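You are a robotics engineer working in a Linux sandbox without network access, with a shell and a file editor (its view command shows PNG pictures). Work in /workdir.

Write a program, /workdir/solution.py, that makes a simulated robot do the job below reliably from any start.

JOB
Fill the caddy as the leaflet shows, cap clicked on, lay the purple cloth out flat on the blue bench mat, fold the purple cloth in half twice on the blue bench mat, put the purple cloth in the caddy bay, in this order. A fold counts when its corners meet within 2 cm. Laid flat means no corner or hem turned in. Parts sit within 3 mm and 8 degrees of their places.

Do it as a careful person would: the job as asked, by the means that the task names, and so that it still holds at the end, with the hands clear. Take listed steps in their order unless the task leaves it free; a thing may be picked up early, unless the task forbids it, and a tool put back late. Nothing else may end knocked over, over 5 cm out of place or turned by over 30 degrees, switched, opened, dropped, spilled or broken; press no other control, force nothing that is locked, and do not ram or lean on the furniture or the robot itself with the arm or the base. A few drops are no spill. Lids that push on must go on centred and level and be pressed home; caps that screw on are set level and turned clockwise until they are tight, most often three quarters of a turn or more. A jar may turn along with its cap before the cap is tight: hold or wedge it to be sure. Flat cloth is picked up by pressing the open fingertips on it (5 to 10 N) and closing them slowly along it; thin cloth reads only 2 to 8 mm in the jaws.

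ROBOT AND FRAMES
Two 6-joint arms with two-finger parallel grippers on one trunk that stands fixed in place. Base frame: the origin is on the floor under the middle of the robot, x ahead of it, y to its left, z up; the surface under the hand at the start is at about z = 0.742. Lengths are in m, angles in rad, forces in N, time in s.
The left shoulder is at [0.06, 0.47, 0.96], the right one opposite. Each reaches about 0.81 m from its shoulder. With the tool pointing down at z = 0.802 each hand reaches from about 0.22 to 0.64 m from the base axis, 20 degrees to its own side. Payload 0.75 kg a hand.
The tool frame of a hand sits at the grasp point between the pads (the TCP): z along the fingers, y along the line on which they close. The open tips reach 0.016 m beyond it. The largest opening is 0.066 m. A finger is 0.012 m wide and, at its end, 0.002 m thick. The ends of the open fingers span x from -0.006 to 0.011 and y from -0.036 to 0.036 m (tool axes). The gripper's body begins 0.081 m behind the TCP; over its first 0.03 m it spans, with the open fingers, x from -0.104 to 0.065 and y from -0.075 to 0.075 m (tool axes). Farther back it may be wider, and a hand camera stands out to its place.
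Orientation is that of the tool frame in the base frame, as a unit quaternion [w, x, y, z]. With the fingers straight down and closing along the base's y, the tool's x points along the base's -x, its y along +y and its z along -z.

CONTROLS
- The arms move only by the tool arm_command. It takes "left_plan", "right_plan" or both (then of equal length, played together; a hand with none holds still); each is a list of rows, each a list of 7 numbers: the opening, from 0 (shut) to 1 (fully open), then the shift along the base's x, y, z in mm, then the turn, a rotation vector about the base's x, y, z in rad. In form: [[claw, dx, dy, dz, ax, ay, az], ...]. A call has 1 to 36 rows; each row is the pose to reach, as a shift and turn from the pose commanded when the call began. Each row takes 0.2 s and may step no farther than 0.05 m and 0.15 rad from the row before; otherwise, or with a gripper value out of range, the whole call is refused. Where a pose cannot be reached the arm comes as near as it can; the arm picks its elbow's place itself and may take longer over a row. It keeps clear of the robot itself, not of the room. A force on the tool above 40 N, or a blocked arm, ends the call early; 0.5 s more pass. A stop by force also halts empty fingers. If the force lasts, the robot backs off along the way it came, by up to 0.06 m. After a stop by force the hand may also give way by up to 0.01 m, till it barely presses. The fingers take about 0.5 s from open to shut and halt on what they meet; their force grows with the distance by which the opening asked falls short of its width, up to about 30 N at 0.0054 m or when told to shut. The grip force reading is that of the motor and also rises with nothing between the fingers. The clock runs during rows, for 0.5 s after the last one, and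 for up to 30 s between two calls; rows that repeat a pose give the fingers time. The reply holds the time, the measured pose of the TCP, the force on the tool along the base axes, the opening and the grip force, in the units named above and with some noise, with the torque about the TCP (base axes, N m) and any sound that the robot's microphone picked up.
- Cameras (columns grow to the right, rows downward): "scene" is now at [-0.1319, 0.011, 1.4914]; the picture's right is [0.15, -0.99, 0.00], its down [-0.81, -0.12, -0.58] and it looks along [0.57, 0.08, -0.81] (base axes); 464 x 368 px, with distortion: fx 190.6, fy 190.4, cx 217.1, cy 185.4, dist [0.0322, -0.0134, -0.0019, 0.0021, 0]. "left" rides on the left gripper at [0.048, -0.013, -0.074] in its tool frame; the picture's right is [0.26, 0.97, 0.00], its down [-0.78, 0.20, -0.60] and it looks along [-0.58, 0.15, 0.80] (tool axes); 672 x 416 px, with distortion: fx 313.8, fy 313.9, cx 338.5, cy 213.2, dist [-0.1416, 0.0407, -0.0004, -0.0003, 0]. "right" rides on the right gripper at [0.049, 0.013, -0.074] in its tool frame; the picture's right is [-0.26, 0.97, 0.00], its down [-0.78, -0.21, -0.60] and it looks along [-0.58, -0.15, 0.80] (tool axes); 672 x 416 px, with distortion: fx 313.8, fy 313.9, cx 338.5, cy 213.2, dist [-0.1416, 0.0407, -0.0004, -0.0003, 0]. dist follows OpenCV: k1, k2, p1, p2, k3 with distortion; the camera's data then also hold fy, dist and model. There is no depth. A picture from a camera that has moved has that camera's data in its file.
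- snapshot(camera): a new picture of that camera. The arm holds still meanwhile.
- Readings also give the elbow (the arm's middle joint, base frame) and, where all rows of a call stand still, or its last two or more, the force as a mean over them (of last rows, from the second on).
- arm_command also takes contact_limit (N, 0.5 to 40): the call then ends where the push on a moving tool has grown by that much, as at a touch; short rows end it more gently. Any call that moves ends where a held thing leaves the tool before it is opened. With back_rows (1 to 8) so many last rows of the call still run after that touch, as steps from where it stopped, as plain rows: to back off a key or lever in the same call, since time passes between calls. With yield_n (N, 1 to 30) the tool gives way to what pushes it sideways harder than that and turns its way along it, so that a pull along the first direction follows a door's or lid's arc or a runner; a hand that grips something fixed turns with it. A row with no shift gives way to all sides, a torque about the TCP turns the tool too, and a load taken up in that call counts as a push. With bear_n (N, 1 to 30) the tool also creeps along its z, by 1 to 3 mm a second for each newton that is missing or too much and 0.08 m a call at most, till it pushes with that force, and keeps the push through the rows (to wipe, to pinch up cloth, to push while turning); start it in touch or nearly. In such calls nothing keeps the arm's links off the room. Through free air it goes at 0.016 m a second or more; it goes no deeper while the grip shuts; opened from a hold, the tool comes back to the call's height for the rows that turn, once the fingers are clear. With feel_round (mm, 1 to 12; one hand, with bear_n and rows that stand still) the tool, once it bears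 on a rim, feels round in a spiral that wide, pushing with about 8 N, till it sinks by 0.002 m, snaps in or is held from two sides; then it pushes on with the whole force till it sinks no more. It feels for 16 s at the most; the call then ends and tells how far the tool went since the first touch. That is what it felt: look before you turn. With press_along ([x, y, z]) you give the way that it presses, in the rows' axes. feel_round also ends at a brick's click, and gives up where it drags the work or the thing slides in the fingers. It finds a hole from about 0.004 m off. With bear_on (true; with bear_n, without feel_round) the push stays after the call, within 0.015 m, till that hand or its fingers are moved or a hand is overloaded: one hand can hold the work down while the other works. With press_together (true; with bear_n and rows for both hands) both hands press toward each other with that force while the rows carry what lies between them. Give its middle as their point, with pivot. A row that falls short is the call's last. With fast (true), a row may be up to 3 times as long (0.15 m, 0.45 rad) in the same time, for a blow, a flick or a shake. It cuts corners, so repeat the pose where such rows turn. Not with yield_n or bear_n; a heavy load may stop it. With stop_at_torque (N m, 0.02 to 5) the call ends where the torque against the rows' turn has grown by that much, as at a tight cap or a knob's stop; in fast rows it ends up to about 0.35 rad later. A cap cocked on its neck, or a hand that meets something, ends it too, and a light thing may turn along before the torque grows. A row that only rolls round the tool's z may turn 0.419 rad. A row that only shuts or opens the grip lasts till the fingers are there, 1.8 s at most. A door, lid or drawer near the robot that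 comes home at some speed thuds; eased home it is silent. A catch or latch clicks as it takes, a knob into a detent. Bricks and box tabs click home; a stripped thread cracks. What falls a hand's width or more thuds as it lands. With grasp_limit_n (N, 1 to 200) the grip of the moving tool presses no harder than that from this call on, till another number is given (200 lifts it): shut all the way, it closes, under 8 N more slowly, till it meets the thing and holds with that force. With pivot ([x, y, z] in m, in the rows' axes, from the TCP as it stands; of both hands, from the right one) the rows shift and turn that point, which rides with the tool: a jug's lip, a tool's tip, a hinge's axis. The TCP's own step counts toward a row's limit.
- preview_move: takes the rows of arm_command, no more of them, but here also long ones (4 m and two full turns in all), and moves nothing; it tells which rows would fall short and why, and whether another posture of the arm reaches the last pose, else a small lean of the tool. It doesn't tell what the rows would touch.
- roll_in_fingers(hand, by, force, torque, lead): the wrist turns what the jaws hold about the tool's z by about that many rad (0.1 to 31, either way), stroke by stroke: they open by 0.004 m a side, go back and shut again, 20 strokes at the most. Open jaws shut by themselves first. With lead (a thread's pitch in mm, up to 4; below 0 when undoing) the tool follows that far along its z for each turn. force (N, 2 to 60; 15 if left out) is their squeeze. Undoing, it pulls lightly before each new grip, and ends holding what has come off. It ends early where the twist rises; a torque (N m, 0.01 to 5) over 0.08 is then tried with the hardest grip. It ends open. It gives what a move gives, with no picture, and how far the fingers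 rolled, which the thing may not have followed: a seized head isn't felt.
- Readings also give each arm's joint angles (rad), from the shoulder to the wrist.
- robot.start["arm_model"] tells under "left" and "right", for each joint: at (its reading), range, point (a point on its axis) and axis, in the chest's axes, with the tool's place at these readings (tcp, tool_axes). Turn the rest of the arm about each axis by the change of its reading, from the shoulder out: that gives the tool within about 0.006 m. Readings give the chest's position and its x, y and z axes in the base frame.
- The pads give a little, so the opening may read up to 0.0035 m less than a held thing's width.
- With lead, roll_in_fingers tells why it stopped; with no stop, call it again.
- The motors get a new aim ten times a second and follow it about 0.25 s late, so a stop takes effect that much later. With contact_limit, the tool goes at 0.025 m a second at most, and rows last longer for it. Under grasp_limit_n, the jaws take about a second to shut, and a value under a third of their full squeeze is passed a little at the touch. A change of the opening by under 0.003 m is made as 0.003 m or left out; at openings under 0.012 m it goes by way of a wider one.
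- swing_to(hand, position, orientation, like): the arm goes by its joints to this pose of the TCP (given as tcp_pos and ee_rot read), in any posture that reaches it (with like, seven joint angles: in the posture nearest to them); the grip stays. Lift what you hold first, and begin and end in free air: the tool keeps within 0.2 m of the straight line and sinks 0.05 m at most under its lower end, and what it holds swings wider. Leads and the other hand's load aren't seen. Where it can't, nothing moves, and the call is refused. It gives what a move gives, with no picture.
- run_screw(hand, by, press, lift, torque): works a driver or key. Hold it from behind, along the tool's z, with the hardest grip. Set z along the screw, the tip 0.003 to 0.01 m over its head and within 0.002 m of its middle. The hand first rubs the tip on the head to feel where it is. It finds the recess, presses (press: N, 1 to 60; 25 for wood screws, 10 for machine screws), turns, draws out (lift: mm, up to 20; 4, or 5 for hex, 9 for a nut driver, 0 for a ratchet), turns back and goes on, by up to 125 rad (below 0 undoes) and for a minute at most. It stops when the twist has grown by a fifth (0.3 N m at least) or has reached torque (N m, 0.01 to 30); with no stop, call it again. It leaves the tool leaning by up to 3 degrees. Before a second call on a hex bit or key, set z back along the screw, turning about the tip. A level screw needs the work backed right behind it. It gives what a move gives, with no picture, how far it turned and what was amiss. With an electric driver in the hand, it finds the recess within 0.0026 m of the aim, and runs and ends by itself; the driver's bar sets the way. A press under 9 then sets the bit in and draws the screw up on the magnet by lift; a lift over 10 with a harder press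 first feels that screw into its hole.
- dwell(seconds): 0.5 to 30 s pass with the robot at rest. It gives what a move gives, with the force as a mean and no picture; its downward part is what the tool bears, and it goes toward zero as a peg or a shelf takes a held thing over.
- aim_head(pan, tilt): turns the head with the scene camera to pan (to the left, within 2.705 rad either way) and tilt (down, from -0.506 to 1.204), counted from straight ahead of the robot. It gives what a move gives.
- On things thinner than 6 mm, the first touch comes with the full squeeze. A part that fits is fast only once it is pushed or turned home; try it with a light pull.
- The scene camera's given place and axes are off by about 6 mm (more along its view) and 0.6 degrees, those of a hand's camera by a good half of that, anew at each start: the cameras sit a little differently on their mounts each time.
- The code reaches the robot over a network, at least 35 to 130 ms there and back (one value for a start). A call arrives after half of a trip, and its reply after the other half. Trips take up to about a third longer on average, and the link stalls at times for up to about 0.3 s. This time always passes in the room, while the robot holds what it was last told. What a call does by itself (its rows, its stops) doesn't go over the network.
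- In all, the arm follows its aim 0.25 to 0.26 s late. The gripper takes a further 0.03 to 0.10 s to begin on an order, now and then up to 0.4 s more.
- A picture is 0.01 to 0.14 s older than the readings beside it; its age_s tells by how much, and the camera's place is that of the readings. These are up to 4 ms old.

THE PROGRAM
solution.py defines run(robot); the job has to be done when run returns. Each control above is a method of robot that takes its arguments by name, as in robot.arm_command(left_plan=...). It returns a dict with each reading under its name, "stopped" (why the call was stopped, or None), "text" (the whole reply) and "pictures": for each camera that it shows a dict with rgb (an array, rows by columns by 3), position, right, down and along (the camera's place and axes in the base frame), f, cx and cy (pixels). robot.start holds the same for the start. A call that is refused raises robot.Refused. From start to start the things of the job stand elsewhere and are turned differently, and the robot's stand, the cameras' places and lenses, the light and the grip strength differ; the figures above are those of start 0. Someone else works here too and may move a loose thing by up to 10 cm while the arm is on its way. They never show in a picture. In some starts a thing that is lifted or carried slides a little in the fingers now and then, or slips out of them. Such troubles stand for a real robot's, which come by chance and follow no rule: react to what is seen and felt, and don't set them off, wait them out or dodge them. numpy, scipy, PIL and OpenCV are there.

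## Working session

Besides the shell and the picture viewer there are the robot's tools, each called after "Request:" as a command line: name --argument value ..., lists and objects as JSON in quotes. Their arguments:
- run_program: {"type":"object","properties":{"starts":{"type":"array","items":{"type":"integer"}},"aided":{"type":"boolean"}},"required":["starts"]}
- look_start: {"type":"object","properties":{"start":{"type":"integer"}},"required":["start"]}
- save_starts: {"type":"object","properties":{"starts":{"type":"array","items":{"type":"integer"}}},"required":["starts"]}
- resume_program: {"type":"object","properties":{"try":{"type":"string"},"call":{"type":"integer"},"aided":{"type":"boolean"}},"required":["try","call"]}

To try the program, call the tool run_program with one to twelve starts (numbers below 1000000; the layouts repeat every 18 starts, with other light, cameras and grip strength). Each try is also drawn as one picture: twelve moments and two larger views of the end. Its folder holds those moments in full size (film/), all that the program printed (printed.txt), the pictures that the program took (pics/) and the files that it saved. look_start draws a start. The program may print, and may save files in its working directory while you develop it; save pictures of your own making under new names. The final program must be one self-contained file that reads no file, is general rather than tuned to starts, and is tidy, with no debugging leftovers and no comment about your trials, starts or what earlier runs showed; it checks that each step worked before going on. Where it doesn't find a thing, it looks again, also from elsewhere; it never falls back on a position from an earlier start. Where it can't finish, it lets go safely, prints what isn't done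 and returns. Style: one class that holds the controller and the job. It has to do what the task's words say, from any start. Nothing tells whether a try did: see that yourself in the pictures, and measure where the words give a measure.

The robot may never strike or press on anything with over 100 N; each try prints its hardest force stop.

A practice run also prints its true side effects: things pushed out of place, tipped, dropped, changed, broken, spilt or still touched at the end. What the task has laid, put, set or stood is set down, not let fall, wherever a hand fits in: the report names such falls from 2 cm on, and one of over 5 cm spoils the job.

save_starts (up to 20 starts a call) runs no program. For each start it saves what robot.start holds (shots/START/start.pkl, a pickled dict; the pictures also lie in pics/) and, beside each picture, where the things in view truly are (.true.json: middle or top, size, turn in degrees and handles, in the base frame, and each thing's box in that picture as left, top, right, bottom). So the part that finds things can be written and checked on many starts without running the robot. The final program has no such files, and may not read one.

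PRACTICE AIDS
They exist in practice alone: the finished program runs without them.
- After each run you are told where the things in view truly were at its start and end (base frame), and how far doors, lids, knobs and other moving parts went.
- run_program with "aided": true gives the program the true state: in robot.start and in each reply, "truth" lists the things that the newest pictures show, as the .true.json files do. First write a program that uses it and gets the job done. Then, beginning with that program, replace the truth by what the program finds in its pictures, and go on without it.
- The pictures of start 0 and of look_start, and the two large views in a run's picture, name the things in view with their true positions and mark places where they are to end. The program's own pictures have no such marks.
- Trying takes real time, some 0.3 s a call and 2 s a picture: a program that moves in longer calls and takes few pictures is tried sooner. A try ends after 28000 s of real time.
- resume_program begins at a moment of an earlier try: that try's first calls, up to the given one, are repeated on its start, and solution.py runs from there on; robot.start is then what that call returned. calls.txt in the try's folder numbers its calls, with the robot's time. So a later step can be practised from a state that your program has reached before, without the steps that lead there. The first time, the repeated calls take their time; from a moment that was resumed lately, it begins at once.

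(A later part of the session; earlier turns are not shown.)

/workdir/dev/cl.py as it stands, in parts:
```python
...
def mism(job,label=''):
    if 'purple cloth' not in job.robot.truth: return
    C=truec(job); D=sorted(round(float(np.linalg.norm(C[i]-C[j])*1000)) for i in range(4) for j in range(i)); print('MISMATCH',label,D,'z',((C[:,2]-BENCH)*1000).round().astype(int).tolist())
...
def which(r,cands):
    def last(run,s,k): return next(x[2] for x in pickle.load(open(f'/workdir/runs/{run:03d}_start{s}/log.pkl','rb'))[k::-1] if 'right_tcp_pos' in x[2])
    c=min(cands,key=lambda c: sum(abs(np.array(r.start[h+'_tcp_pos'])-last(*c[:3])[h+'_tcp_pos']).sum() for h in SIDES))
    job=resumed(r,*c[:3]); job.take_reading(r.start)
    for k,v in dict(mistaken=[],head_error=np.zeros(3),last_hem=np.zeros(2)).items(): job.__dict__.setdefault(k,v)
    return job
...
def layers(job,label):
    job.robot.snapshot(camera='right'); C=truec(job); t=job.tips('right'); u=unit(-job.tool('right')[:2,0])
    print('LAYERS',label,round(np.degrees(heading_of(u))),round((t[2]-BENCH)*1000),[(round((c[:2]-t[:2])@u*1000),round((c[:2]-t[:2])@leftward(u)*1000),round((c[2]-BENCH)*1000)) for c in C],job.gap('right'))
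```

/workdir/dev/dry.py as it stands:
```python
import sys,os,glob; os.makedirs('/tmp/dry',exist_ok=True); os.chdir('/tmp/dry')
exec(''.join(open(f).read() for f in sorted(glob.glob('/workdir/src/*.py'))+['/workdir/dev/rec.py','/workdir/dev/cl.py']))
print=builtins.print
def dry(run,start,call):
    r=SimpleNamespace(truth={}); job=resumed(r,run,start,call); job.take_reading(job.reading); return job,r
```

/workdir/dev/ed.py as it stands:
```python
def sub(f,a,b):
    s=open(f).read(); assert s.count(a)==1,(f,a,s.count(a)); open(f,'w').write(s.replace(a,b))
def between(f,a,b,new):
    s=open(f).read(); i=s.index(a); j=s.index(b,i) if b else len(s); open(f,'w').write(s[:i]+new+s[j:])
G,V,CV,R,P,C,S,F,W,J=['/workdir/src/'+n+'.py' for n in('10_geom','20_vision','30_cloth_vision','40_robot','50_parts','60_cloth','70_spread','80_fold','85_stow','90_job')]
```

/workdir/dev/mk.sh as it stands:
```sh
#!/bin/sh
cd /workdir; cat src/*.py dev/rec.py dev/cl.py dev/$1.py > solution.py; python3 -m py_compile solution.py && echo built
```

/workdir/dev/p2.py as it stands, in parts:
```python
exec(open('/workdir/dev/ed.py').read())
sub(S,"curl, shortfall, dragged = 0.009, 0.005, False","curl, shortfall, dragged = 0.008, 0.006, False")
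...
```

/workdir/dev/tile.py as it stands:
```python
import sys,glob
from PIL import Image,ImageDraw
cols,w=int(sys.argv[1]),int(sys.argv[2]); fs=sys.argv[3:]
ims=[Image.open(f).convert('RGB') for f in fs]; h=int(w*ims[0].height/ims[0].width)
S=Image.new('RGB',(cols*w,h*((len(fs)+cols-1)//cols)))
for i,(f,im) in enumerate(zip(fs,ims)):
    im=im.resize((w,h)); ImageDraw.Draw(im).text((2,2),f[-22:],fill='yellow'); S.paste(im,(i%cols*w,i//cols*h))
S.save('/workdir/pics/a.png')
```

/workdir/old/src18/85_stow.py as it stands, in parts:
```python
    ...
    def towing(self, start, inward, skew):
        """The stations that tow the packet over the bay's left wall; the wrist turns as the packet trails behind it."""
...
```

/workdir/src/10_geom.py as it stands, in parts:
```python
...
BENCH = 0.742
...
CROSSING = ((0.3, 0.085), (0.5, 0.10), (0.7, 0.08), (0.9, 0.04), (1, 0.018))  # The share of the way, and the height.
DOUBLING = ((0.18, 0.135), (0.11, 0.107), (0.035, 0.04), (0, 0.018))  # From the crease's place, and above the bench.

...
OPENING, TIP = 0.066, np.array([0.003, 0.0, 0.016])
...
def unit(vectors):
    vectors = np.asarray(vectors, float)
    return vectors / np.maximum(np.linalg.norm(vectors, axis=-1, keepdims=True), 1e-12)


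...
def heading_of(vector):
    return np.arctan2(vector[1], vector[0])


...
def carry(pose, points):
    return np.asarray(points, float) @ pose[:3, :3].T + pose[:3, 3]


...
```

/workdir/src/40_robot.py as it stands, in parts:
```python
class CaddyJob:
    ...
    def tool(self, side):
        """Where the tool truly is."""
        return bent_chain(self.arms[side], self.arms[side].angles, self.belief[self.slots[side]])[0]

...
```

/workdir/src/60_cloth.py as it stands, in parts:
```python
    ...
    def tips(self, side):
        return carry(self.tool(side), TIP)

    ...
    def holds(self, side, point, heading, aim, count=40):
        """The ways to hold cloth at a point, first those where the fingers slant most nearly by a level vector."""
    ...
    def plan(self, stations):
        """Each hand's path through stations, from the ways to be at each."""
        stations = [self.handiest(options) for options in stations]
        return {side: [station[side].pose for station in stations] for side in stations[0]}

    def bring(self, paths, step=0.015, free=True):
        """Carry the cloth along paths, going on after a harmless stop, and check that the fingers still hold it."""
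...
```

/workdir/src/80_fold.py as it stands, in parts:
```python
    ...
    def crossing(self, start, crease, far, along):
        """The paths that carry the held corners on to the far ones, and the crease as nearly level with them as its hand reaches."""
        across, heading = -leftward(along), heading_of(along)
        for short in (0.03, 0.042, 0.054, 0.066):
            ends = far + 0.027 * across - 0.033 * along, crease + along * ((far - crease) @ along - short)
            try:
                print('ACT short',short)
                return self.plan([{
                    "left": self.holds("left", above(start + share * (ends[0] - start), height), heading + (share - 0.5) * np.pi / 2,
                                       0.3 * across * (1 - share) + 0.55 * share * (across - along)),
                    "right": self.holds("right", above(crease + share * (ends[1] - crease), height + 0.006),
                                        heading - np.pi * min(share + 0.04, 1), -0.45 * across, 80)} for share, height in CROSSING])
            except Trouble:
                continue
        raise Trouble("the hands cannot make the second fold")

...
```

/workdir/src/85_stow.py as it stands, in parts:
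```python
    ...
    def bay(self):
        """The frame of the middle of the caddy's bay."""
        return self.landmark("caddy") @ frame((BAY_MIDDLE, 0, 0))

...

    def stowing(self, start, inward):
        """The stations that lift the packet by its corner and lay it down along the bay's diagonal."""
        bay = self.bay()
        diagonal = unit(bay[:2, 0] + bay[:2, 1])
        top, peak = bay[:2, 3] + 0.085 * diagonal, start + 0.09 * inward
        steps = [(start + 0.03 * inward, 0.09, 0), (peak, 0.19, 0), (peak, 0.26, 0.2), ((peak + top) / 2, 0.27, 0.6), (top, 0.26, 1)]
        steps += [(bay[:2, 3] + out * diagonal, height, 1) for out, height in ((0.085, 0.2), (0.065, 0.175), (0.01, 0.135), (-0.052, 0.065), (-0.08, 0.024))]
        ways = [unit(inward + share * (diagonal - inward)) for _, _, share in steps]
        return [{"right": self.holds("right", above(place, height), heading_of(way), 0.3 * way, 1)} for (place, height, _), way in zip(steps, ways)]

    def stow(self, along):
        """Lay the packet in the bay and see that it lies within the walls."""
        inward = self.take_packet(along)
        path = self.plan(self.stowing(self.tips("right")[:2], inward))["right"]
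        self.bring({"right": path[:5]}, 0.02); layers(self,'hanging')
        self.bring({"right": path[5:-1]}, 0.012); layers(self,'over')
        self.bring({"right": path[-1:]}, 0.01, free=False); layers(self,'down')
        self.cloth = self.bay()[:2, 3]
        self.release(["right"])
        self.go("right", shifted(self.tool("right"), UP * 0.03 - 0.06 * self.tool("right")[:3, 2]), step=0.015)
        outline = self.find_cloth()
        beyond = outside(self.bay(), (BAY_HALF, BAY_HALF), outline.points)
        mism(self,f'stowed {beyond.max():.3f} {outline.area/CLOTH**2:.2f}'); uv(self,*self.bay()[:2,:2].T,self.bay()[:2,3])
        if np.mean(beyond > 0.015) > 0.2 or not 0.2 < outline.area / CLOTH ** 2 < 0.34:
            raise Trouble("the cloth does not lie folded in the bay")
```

```bash
cd /workdir && for s in 502 503 505 506 507 508 509 510; do ls runs/135_start$s/pics/*_right.png | tail -1; done > /tmp/l.txt; python3 dev/tile.py 4 480 $(cat /tmp/l.txt)
```

```text
(no output)
```

View /workdir/pics/a.png

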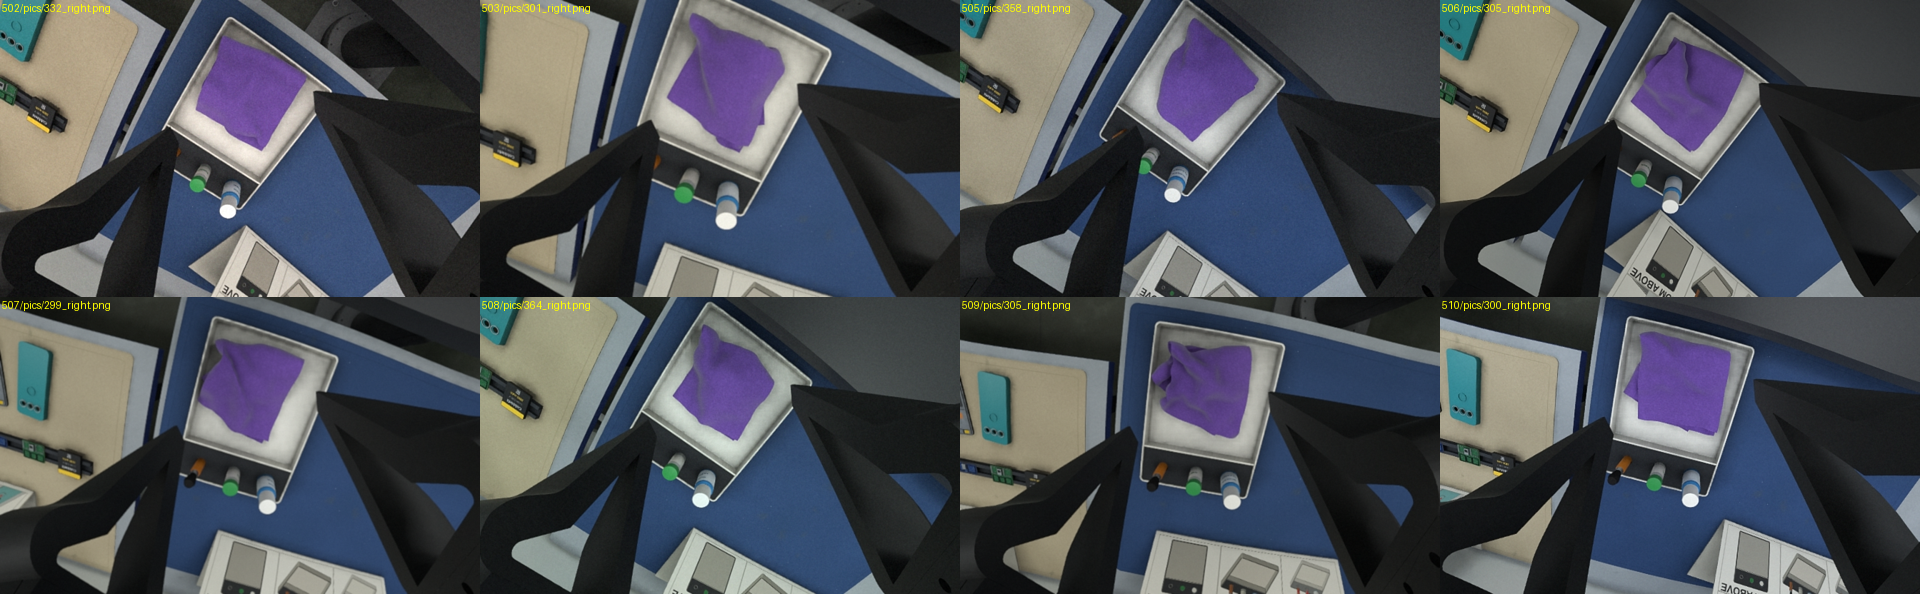

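```bash
cd /workdir && grep -n -A12 "def which" dev/cl.py; sed -n 1,50p dev/cl.py | cut -c1-200; for s in 502 503 505 506 507 508 509 510; do grep -B1 "LAYERS before" runs/135_start$s/log.txt | head -1;  grep -B3 "MISMATCH packet" runs/135_start$s/log.txt | grep snapshot | tail -1; done
```

```text
36:def which(r,cands):
37-    def last(run,s,k): return next(x[2] for x in pickle.load(open(f'/workdir/runs/{run:03d}_start{s}/log.pkl','rb'))[k::-1] if 'right_tcp_pos' in x[2])
38-    c=min(cands,key=lambda c: sum(abs(np.array(r.start[h+'_tcp_pos'])-last(*c[:3])[h+'_tcp_pos']).sum() for h in SIDES))
39-    job=resumed(r,*c[:3]); job.take_reading(r.start)
40-    for k,v in dict(mistaken=[],head_error=np.zeros(3),last_hem=np.zeros(2)).items(): job.__dict__.setdefault(k,v)
41-    return job
42-def hand_uv(job,label,yaw):
43-    t=job.tips('right'); u=bearing(yaw)[:2]; print('ACT',label,[(round((c[:2]-t[:2])@u*1000),round((c[:2]-t[:2])@leftward(u)*1000),round((c[2]-BENCH)*1000)) for c in truec(job)])
44-def phase(job,label,u,v,o):
45-    job.robot.snapshot(camera='left'); t=job.tips('left'); f=lambda c:(round((c[:2]-o)@u*1000),round((c[:2]-o)@v*1000),round((c[2]-BENCH)*1000))
46-    print('PHASE',label,f(t),*[f(c) for c in truec(job)])
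47-def hanging(job):
48-    job.robot.snapshot(camera='scene'); t=(job.tips('left')+job.tips('right'))/2; C=truec(job); C=C[np.argsort(C[:,2])[:2]]
def truec(job):
    return np.array(job.robot.truth['purple cloth']['own_corners'])
def seen_cloth(job,views,o):
    r=job.robot; t=r.truth.get('purple cloth',{})
    print('VIEWS',','.join(map(str,[k for k,x in enumerate(r.log) if x[0]=='snapshot'][-len(views):])),'area',o and round(o.area/CLOTH**2,2),'true',t.get('lies_open'),'seen',o and round(o.seen.mean(),
def report(job,what,cs):
    if 'purple cloth' not in job.robot.truth: return print('ACT',what)
    C=truec(job)[:,:2]; print('ACT',what,[(int(np.argmin(np.linalg.norm(C-c.point,axis=1))),round(np.linalg.norm(C-c.point,axis=1).min()*1000)) for c in cs])
def mism(job,label=''):
    if 'purple cloth' not in job.robot.truth: return
    C=truec(job); D=sorted(round(float(np.linalg.norm(C[i]-C[j])*1000)) for i in range(4) for j in range(i)); print('MISMATCH',label,D,'z',((C[:,2]-BENCH)*1000).round().astype(int).tolist())
def uv(job,u,v,o): print('   uv',[(round((c[:2]-o)@u*1000),round((c[:2]-o)@v*1000),round((c[2]-BENCH)*1000)) for c in truec(job)])
def rel(job,side,cs,u):
    C=truec(job); t=job.tips(side); return [[round(1000*v) for v in ((C[c,:2]-t[:2])@u,(C[c,:2]-t[:2])@leftward(u),C[c,2]-t[2])] for c in cs]
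def scoop2(self,side,touch,inward,final,force=7,tilt=0.06,keep=0.0):
    inward=np.r_[inward,0]; tilt=tilt*np.sign(cross(bearing(touch.heading),inward))
    self.press({side:hold_pose(above(touch.place,0.003),touch.heading,touch.flip,touch.lean,tilt)},force)
    pin=lambda: self.tips(side)@inward+self.gap(side)/2
    anchor,lead=pin(),0.010; tr=[]
    for _ in range(9):
        gap=self.gap(side); last=gap<0.0195
        gaps=gap-np.array([0,1,1,1])*(0.007 if not last else gap-final)
        shifts=lead+(gap-gaps[-1])*np.array([0,0.4,0.5,0.5])*(1-keep*last)
        done=self.bear({side:np.outer(shifts,np.r_[inward,0,0,0])},{side:gaps/OPENING},force)
        slip=anchor-pin(); lead=slip*(1.2 if slip>0 else 0.7)+0.010*(not done); tr.append(round(-slip*1000))
        if done and last: break
    return tr
NAMES={'bottle':'screen cleaner bottle','tube':'swab tube','brush':'dust brush','cap':'spray cap'}
def tparts(r,label=''):
    c=r.truth['cleaning caddy']; P=flat_frame((*c['centre'][:2],np.radians(c['yaw']+90))); out=[]
    for n,k in NAMES.items():
        if k not in r.truth: continue
        t=r.truth[k]; l=carry(np.linalg.inv(P),t['centre']); s=SOCKETS['bottle' if n=='cap' else n]
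        out.append(f"{n} {((l-(s[0],s[1],0))*1000).round().astype(int).tolist()} t{t['tilt']}")
    print('TRUE',label,'caddy',c['centre'][:2],c['yaw'],'bel',(r.job.belief[33:36]*1000).round(),*out)
def which(r,cands):
    def last(run,s,k): return next(x[2] for x in pickle.load(open(f'/workdir/runs/{run:03d}_start{s}/log.pkl','rb'))[k::-1] if 'right_tcp_pos' in x[2])
    c=min(cands,key=lambda c: sum(abs(np.array(r.start[h+'_tcp_pos'])-last(*c[:3])[h+'_tcp_pos']).sum() for h in SIDES))
    job=resumed(r,*c[:3]); job.take_reading(r.start)
    for k,v in dict(mistaken=[],head_error=np.zeros(3),last_hem=np.zeros(2)).items(): job.__dict__.setdefault(k,v)
    return job
def hand_uv(job,label,yaw):
    t=job.tips('right'); u=bearing(yaw)[:2]; print('ACT',label,[(round((c[:2]-t[:2])@u*1000),round((c[:2]-t[:2])@leftward(u)*1000),round((c[2]-BENCH)*1000)) for c in truec(job)])
def phase(job,label,u,v,o):
    job.robot.snapshot(camera='left'); t=job.tips('left'); f=lambda c:(round((c[:2]-o)@u*1000),round((c[:2]-o)@v*1000),round((c[2]-BENCH)*1000))
    print('PHASE',label,f(t),*[f(c) for c in truec(job)])
def hanging(job):
    job.robot.snapshot(camera='scene'); t=(job.tips('left')+job.tips('right'))/2; C=truec(job); C=C[np.argsort(C[:,2])[:2]]
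    print('ACT hanging',[(round((c[0]-t[0])*1000),round((c[1]-t[1])*1000),round((c[2]-BENCH)*1000)) for c in C])
def layers(job,label):
  #268 snapshot {'camera': 'right'}
  #264 snapshot {'camera': 'left'}
  #238 snapshot {'camera': 'right'}
  #234 snapshot {'camera': 'left'}
  #294 snapshot {'camera': 'right'}
  #290 snapshot {'camera': 'left'}
  #241 snapshot {'camera': 'right'}
  #237 snapshot {'camera': 'left'}
  #237 snapshot {'camera': 'right'}
  #233 snapshot {'camera': 'left'}
  #299 snapshot {'camera': 'right'}
  #295 snapshot {'camera': 'left'}
  #242 snapshot {'camera': 'right'}
  #238 snapshot {'camera': 'left'}
  #238 snapshot {'camera': 'right'}
  #234 snapshot {'camera': 'left'}
```

```bash
cd /workdir && cat > dev/p3.py <<'EOF'
exec(open('/workdir/dev/ed.py').read())
between(W,"    def stowing(self, start, inward):","    def stow(self, along):",'''    def towing(self, tail):
        """The stations that tow the packet over the wall into the bay, with the fingers in line with its trailing corner."""
        place, stations = self.tips("right")[:2], []
        stops = [(*(0.8 * place + 0.2 * carry(self.bay(), TOWING[0])[:2]), BENCH + 0.04), *carry(self.bay(), TOWING)]
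        for stop in np.array(stops):
            for step in [(stop[:2] - place) / 10] * 10:
                place, tail = place + step, unit(0.1 * tail - step)
            stations.append({"right": self.holds("right", stop, heading_of(tail), (0.4 - 4.5 * (stop[2] - BENCH - 0.01)) * tail, 1)})
        return stations

''')
between(W,"        path = self.plan(self.stowing(","""        self.cloth = self.bay()""",'''        self.tow(inward)

    def tow(self, inward):
        path = self.plan(self.towing(inward))["right"]
        self.bring({"right": path[:2]}, 0.012); layers(self,'a')
        self.bring({"right": path[2:3]}, 0.012); layers(self,'b')
        self.bring({"right": path[3:-1]}, 0.012); layers(self,'over')
        self.bring({"right": path[-1:]}, 0.01, free=False); layers(self,'down')
''')
sub(G,"DOUBLING = ","TOWING = ((0, 0.17, 0.075), (-0.005, 0.06, 0.085), (-0.012, -0.02, 0.08), (-0.035, -0.066, 0.05), (-0.042, -0.075, 0.024))\nDOUBLING = ")
sub(F,"far + 0.027 * across - 0.033 * along","far + 0.030 * across - 0.038 * along")
EOF
python3 dev/p3.py && cat > dev/e70.py <<'EOF'
def main(r):
    job=which(r,[(135,506,249)])
    layers(job,'start')
    job.tow(unit(-job.tool('right')[:2,0]))
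    mism(job,'end')
EOF
cat > dev/t4.py <<'EOF'
exec(open('/workdir/dev/dry.py').read())
job,r=dry(135,506,249)
print(job.tips('right'),job.bay()[:3,3])
for p in job.plan(job.towing(unit(-job.tool('right')[:2,0])))['right']: print(carry(p,TIP),p[:3,2],round(heading_of(-p[:2,0]),2))
EOF
python3 dev/t4.py && sh dev/mk.sh e70
```

```text
[ 0.4762 -0.0076  0.7556] [ 0.2904 -0.3393  0.742 ]
[ 0.4394 -0.0399  0.782 ] [ 0.1025  0.2772 -0.9553] 1.22
[ 0.292  -0.1693  0.817 ] [ 0.0692  0.0719 -0.995 ] 0.8
[ 0.2859 -0.2792  0.827 ] [ 0.0308  0.095  -0.995 ] 1.26
[ 0.2782 -0.3592  0.822 ] [ 0.0196  0.0979 -0.995 ] 1.37
[ 0.2547 -0.4049  0.792 ] [ 0.03    0.0952 -0.995 ] 1.27
[ 0.2476 -0.4139  0.766 ] [-0.0251  0.22   -0.9752] 1.21
built
```

Request:
resume_program --try "135_start506" --call 249 --aided true

```text
start 506: the program ran to its end; ended at 594 s after 15 calls; force stops 0; side effects: none; picture: runs/136_start506/film.png
truly, at the start (base frame, m): screen cleaner bottle middle [0.667, -0.368, 0.791], turned 75.0 degrees; swab tube middle [0.611, -0.435, 0.784], turned -158.0 degrees; dust brush middle [0.513, -0.465, 0.793], turned -114.0 degrees; spray cap middle [0.558, -0.4, 0.756], turned -14.0 degrees; purple cloth middle [0.383, 0.35, 0.755], its own corners [[0.433, 0.407, 0.746], [0.349, 0.379, 0.741], [0.28, 0.267, 0.741], [0.485, 0.322, 0.741]], 26% lying open; blue bench mat top [0.455, -0.15, 0.742], turned -90.0 degrees; caddy bay top [0.301, -0.335, 0.746], turned -90.0 degrees; back cover middle [0.385, -0.755, 0.748], turned -95.0 degrees; leaflet middle [0.657, -0.084, 0.875], turned -105.0 degrees; phone frame middle [0.385, -0.855, 0.745], turned -86.0 degrees; main board middle [0.53, -0.755, 0.756], turned -90.0 degrees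; charging board middle [0.53, -0.845, 0.756], turned -90.0 degrees; board rest middle [0.53, -0.755, 0.747], turned -90.0 degrees; cleaning caddy middle [0.335, -0.335, 0.757], turned -90.0 degrees; slim battery middle [0.53, -0.665, 0.756], turned -90.0 degrees
truly, at the end (base frame, m): screen cleaner bottle middle [0.429, -0.278, 0.795], turned 86.0 degrees; swab tube middle [0.429, -0.339, 0.788], turned -113.0 degrees; dust brush middle [0.428, -0.399, 0.797], turned -89.0 degrees; spray cap middle [0.429, -0.278, 0.834], turned 81.0 degrees; purple cloth middle [0.283, -0.344, 0.755], its own corners [[0.326, -0.263, 0.748], [0.336, -0.253, 0.747], [0.329, -0.254, 0.748], [0.322, -0.261, 0.747]], 24% lying open; blue bench mat top [0.455, -0.15, 0.742], turned -90.0 degrees; caddy bay top [0.295, -0.338, 0.746], turned -90.0 degrees; red scrap tray middle [0.38, 0.57, 0.754], turned -90.0 degrees; cleaning caddy middle [0.329, -0.338, 0.757], turned -90.0 degrees; grey bumper middle [0.313, 0.795, 0.771], turned -90.0 degrees; phone bezel middle [0.38, 0.795, 0.77], turned -90.0 degrees; cracked display middle [0.38, 0.795, 0.768], turned -90.0 degrees; rugged phone body middle [0.38, 0.795, 0.763], turned -90.0 degrees; orange bumper middle [0.446, 0.795, 0.771], turned -90.0 degrees
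```

```bash
cd /workdir; d=$(ls -d runs/136*); grep -E "LAYERS|MISM|Error|Trouble|stopp" $d/log.txt | cut -c1-200; python3 dev/tile.py 4 480 $(ls $d/pics/*_right.png | tail -7) $(ls $d/film/*.png | tail -1)
```

```text
LAYERS start 86 14 [(168, 12, 2), (181, 11, 1), (172, 18, 2), (166, 12, 1)] 0.0027
LAYERS a 47 90 [(134, -12, 2), (148, -12, 1), (140, -4, 3), (132, -10, 1)] 0.0027
LAYERS b 71 89 [(137, -5, 2), (152, -4, 1), (144, 3, 1), (136, -4, 1)] 0.0027
LAYERS over 73 50 [(159, -24, 6), (173, -30, 5), (168, -24, 6), (160, -21, 5)] 0.0027
LAYERS down 69 25 [(167, -19, 6), (181, -26, 5), (177, -19, 6), (168, -16, 5)] 0.0027
MISMATCH stowed 0.006 0.24 [5, 7, 9, 10, 14, 16] z [6, 5, 6, 5]
MISMATCH end [5, 7, 9, 10, 14, 16] z [6, 5, 6, 5]
```

View /workdir/pics/a.png

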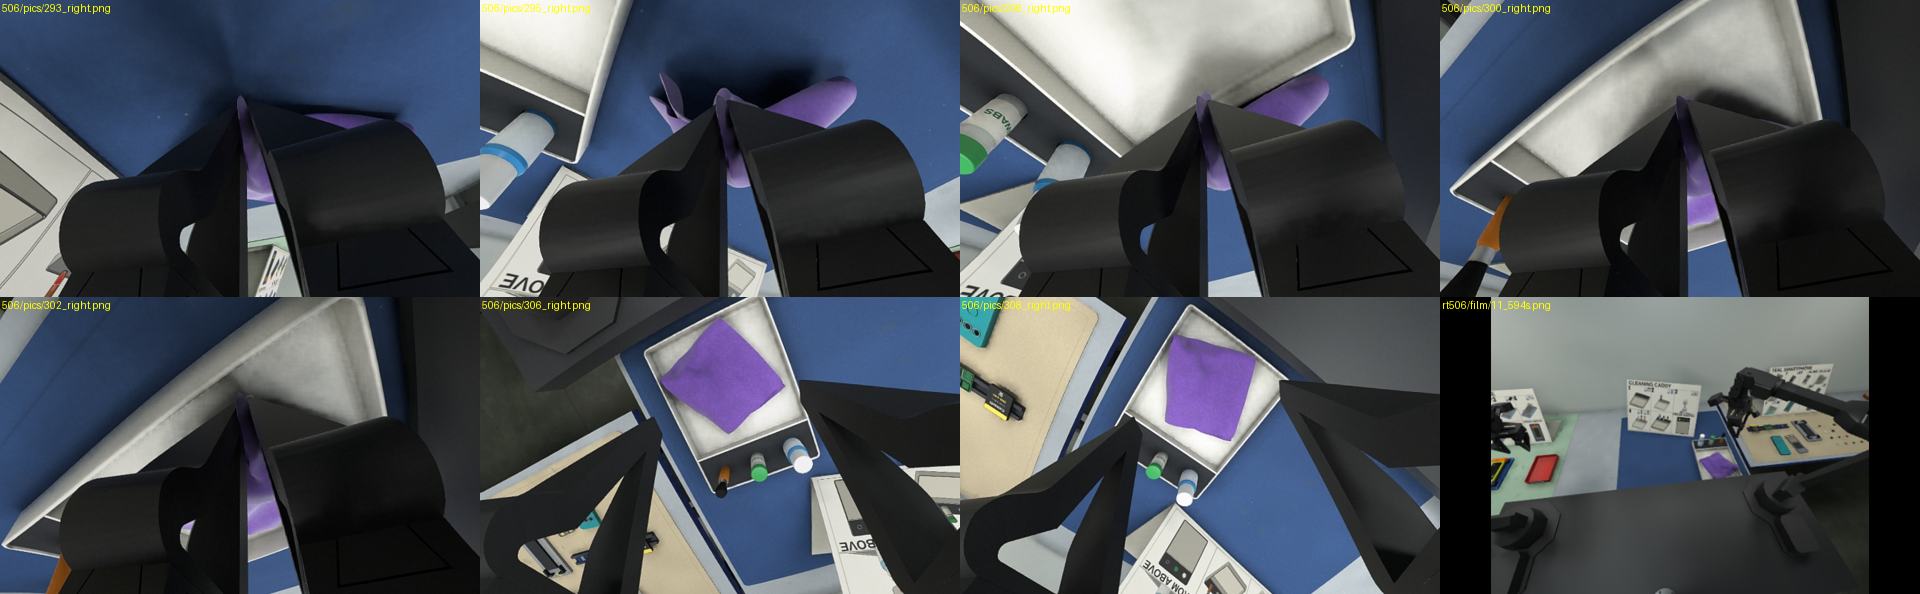

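```bash
cd /workdir && for s in 504 505 512; do echo == $s; grep -E "^FLAT|ACT true|ACT lay|ACT skip|HANG|DRAG|TROUBLE|DONE|VIEWS|force|travel" runs/135_start$s/log.txt | grep -v "  down" | cut -c1-170; done; grep -A22 "ACT lean" runs/135_start511/log.txt | head -32 | cut -c1-170
```

```text
== 504
VIEWS 113,115 area 0.25 true 0.27 seen 1.0
ACT DRAG [(2, 10)]
VIEWS 132,134 area 0.4 true 0.4 seen 1.0
ACT lay 0.621 0.361
ACT HANG in 0.55 [(1, 44), (2, 12)]
VIEWS 159,161 area 0.43 true 0.44 seen 1.0
ACT lay 0.185 0.473
ACT HANG out 0.81 [(2, 10), (3, 6)]
TROUBLE the pinch took no cloth
VIEWS 190,192 area 0.44 true 0.45 seen 1.0
ACT DRAG [(0, 76)]
VIEWS 208,210 area 0.22 true 0.24 seen 1.0
ACT DRAG [(0, 44)]
VIEWS 227,229 area 0.29 true 0.29 seen 1.0
ACT DRAG [(0, 10)]
VIEWS 246,248 area 0.28 true 0.29 seen 1.0
ACT lay 0.185 0.485
ACT HANG out 0.13 [(0, 10), (2, 65)]
VIEWS 274,276 area 0.3 true 0.29 seen 1.0
ACT DRAG [(1, 10)]
VIEWS 292,294 area 0.45 true 0.43 seen 1.0
ACT lay 0.622 0.362
ACT HANG in 0.57 [(2, 8), (1, 12)]
VIEWS 319,321 area 0.46 true 0.44 seen 1.0
ACT DRAG [(1, 10)]
VIEWS 338,340 area 0.22 true 0.21 seen 1.0
ACT DRAG [(3, 37)]
TROUBLE the cloth is not where it was
VIEWS 345,347 area 0.22 true 0.21 seen 1.0
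ACT DRAG [(3, 8)]
VIEWS 364,366,368,370 area 0.3 true 0.3 seen 0.92
ACT lay 0.185 0.485
ACT HANG out 0.13 [(1, 39), (0, 9)]
  #386 t=860.9 arm_command l n=36 p=[0.1613, 0.0992, 1.0659] F=[-1.6, -7.6, -2.0] gap=0.0018 gf=33.4 r n=36 p=[0.1757, -0.0978, 1.0655] F=[-0.2, 7.6, -1.7] gap=0.0034 gf=
TROUBLE the cloth was not carried all the way
VIEWS 393,395,397,399 area 0.32 true 0.3 seen 0.84
ACT DRAG [(2, 4)]
VIEWS 418,420 area 0.28 true 0.29 seen 1.0
ACT DRAG [(2, 7)]
VIEWS 438,440 area 0.33 true 0.33 seen 1.0
ACT DRAG [(2, 8)]
VIEWS 458,460 area 0.33 true 0.33 seen 1.0
ACT DRAG [(2, 6)]
== 505
VIEWS 112,114 area 0.22 true 0.24 seen 1.0
ACT skip
ACT DRAG [(2, 1)]
VIEWS 131,133 area 0.34 true 0.36 seen 1.0
ACT lay 0.185 0.492
ACT HANG out 0.58 [(2, 1), (3, 4)]
VIEWS 158,160 area 0.91 true 0.9 seen 1.0
ACT true [267 285 293 262] [1 3 1 1]
ACT lay 0.59 0.308
ACT HANG in 1.40 [(0, 3), (1, 1)]
VIEWS 185,187 area 1.0 true 0.99 seen 1.0
ACT true [285 296 297 286] [ 1  1  1 19]
FLAT? [299. 295. 295. 294.] [10.  2.  1.  3.]
ACT skip
ACT lay 0.59 0.308
ACT HANG in 0.10 [(0, 1), (1, 1)]
VIEWS 212,214 area 1.01 true 1.0 seen 1.0
ACT true [285 299 297 286] [ 1  3  1 19]
FLAT? [297. 297. 298. 299.] [9. 3. 0. 2.]
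ACT skip
ACT lay 0.59 0.308
ACT HANG in 0.09 [(0, 3), (1, 0)]
VIEWS 239,241 area 1.0 true 1.0 seen 1.0
ACT true [279 299 297 287] [ 1  2  1 19]
FLAT? [298. 293. 297. 300.] [9. 3. 1. 3.]
DONE flat [279. 299. 297. 287.] [ 1.  2.  1. 19.] 1.0
VIEWS 288,290 area 0.26 true 0.26 seen 1.0
VIEWS 310,312 area 0.23 true 0.23 seen 1.0
== 512
VIEWS 114,116 area 0.28 true 0.29 seen 1.0
ACT skip
ACT DRAG [(2, 6)]
VIEWS 133,135 area 0.37 true 0.39 seen 1.0
ACT lay 0.185 0.497
ACT HANG out 0.82 [(2, 8), (3, 4)]
VIEWS 160,162 area 0.89 true 0.88 seen 1.0
ACT true [253 283 288 277] [1 3 1 1]
ACT lay 0.595 0.313
ACT HANG in 1.21 [(0, 3), (1, 2)]
VIEWS 187,189 area 0.92 true 0.9 seen 1.0
ACT true [290 275 252 287] [ 1  9  1 11]
ACT lay 0.185 0.497
ACT HANG out 1.09 [(2, 7), (3, 11)]
VIEWS 214,216 area 0.92 true 0.89 seen 1.0
ACT true [279 288 238 271] [-1 19  1  1]
FLAT? [301. 269. 297. 276.] [11.  2. 14.  0.]
ACT lay 0.595 0.313
ACT HANG in 0.55 [(0, 4), (1, 12)]
VIEWS 241,243 area 1.0 true 0.99 seen 1.0
ACT true [288 296 284 288] [ 1 13  1 20]
FLAT? [299. 296. 297. 293.] [15.  2.  2.  4.]
ACT skip
ACT lay 0.595 0.313
ACT HANG in 0.06 [(0, 4), (1, 14)]
VIEWS 268,270 area 0.94 true 0.93 seen 1.0
ACT true [286 279 290 289] [ 1  4  1 19]
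FLAT? [301. 286. 295. 272.] [14.  2.  4.  5.]
ACT skip
ACT lay 0.595 0.313
ACT HANG in 0.06 [(0, 2), (1, 4)]
VIEWS 295,297 area 1.0 true 1.0 seen 1.0
ACT true [287 298 293 288] [ 1  7  1 19]
FLAT? [297. 297. 298. 299.] [13.  1.  2.  5.]
ACT skip
ACT lay 0.595 0.313
ACT HANG in 0.09 [(0, 2), (1, 7)]
VIEWS 322,324 area 1.01 true 1.0 seen 1.0
ACT true [287 297 294 290] [ 1  7  1 19]
FLAT? [298. 297. 299. 298.] [13.  1.  2.  4.]
ACT skip
ACT lay 0.595 0.313
ACT HANG in 0.10 [(0, 3), (1, 7)]
VIEWS 349,351 area 0.89 true 0.89 seen 1.0
ACT true [285 278 238 288] [ 1  1  1 18]
ACT DRAG [(0, 2)]
VIEWS 367,369 area 0.61 true 0.63 seen 1.0
ACT lay 0.185 0.497
ACT HANG out 0.35 [(2, 9), (3, 18)]
VIEWS 395,397 area 0.93 true 0.91 seen 1.0
ACT true [294 282 221 288] [ 4 16  3  1]
FLAT? [300. 286. 296. 264.] [ 4.  3. 17.  4.]
ACT skip
ACT lay 0.185 0.497
ACT HANG out 0.06 [(2, 36), (3, 9)]
VIEWS 422,424 area 0.88 true 0.86 seen 1.0
ACT true [292 289 200 285] [ 4 14 16  3]
ACT skip
ACT lay 0.185 0.497
ACT HANG out 0.07 [(2, 42), (3, 10)]
TROUBLE the cloth is not where it was
VIEWS 432,434 area 0.89 true 0.86 seen 1.0
ACT true [292 289 200 285] [ 4 14 16  3]
ACT skip
ACT DRAG [(0, 5)]
VIEWS 450,452 area 0.62 true 0.61 seen 1.0
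ACT lay 0.185 0.497
ACT HANG out 0.37 [(2, 36), (3, 8)]
VIEWS 478,480 area 0.92 true 0.89 seen 1.0
ACT true [294 285 218 288] [ 5 14  4  2]
ACT skip
ACT DRAG [(0, 4)]
VIEWS 496,498 area 0.71 true 0.7 seen 1.0
ACT lay 0.595 0.313
ACT HANG in 0.58 [(3, 12), (0, 23)]
VIEWS 523,525 area 0.81 true 0.79 seen 1.0
ACT true [293 193 258 293] [1 1 1 0]
ACT lay 0.185 0.497
ACT HANG out 0.86 [(1, 35), (2, 8)]
    self.press({side: tilted(pose, tilt) for side, pose in poses.items()}, force)
    self.bear({side: np.zeros((4, 6)) for side in poses}, force=force)
    return self.send(commands, grips, bear_n=force, press_along=[0, 0, -1], **options)
ACT lean 0.19999999999999984 [-0.8229  1.2681]
  #215 t=466.8 arm_command l n=5 p=[0.2711, -0.0089, 0.776] F=[0.3, -0.6, 1.4] gap=0.0657 gf=0.1  w=3.6 
  #216 t=468.7 arm_command l n=6 p=[0.2721, -0.0093, 0.7601] F=[-4.5, 7.3, 11.2] gap=0.066 gf=0.1  w=3.3 
     down [array([-0.2,  0.2, -0.6])]
  #217 t=470.2 arm_command l n=4 p=[0.2721, -0.0093, 0.76] F=[-3.1, 6.2, 7.1] gap=0.066 gf=1.1 {'bear_n': 6, 'press_along': [0, 0, -1]} w=2.5 
  #218 t=479.9 arm_command l n=16 p=[0.274, -0.0107, 0.7599] F=[-3.2, 4.0, 9.1] gap=0.0075 gf=20.8 {'bear_n': 6, 'press_along': [0, 0, -1]} w=22.0 
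  #219 t=481.6 arm_command l n=5 p=[0.2743, -0.0097, 0.7878] F=[0.7, -0.3, -2.0] gap=0.0072 gf=18.4  w=4.3 
    pinched [0.0072]
  #220 t=483.3 arm_command l n=5 p=[0.3015, 0.0002, 0.8167] F=[-0.4, 0.4, -2.7] gap=0.0072 gf=19.5  w=4.1 
  #221 snapshot {'camera': 'left'}
PHASE raised (44, 25, 58) (292, -10, 2) (51, 23, 74) (40, 20, 70) (288, -9, 1)
  #222 snapshot {'camera': 'left'}
    look [ 0.  -0.  -0.1 -0.2  0.7 -0.4 -0.  -0.   0.  -0.  -0.   0. ] 7 23 caddy 0.33
ACT stayed 0.0 0.67 0.0072
ACT short 0.03
  #223 t=493.0 arm_command l n=31 p=[0.4696, 0.1392, 0.7702] F=[-3.5, 2.2, 1.4] gap=0.0069 gf=17.8 r n=31 p=[0.5222, 0.041, 0.7594] F=[1.2, 1.2, 3.9] gap=0.0024 gf=20.2  
  #224 snapshot {'camera': 'left'}
PHASE held (-37, 28, 21) (-16, -12, 2) (-133, 54, 3) (-25, 13, 30) (-19, -11, 1)
  #225 t=494.9 arm_command r n=4 p=[0.5196, 0.0424, 0.7584] F=[-0.5, 0.1, 4.6] gap=0.0189 gf=0.0  w=5.2 
  #226 t=496.4 arm_command l n=4 p=[0.4703, 0.1399, 0.7697] F=[-3.9, 1.3, 1.5] gap=0.0366 gf=0.0  w=3.7 
  #227 t=498.3 arm_command l n=6 p=[0.4772, 0.1666, 0.8183] F=[4.6, -2.2, -2.1] gap=0.0366 gf=0.0 r n=6 p=[0.5115, 0.0152, 0.8067] F=[4.8, 3.9, -2.3] gap=0.0195 gf=0.1  w
  #228 snapshot {'camera': 'left'}
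PHASE gone (-15, 11, 70) (-16, -12, 2) (-133, 54, 3) (-16, 9, 13) (-19, -11, 1)
--
ACT lean 0.3999999999999998 [-2.9929  9.9877]
  #244 snapshot {'camera': 'right'}
LAYERS before 83 47 [(207, 21, 3), (78, 58, 3), (191, 8, 5), (203, 20, 1)] 0.066
  #245 t=542.2 arm_command r n=5 p=[0.4547, -0.0227, 0.7735] F=[-2.5, -2.3, 0.4] gap=0.066 gf=0.1  w=0.9 
  #246 t=544.1 arm_command r n=6 p=[0.455, -0.0213, 0.7566] F=[-6.3, -8.0, 7.5] gap=0.0657 gf=0.1  w=2.1 
     down [array([ 1.1,  0.9, -0.3])]
  #247 t=545.6 arm_command r n=4 p=[0.4549, -0.0212, 0.7566] F=[-5.9, -6.7, 7.2] gap=0.0657 gf=0.1 {'bear_n': 6, 'press_along': [0, 0, -1]} w=0.9 
  #248 t=550.9 arm_command r n=16 p=[0.4556, -0.0189, 0.7565] F=[-0.9, -2.2, 3.5] gap=0.0051 gf=0.0 {'bear_n': 6, 'press_along': [0, 0, -1]} w=13.2 stopped in row 14 (rig
```

```bash
cd /workdir && python3 dev/ortho.py 4 135:504:132,134 135:504:159,161 135:504:190,192 135:504:292,294 135:512:187,189 135:512:241,243 135:512:295,297 135:512:322,324 135:512:349,351 135:505:185,187 135:505:212,214 135:505:239,241
```

```text
(no output)
```

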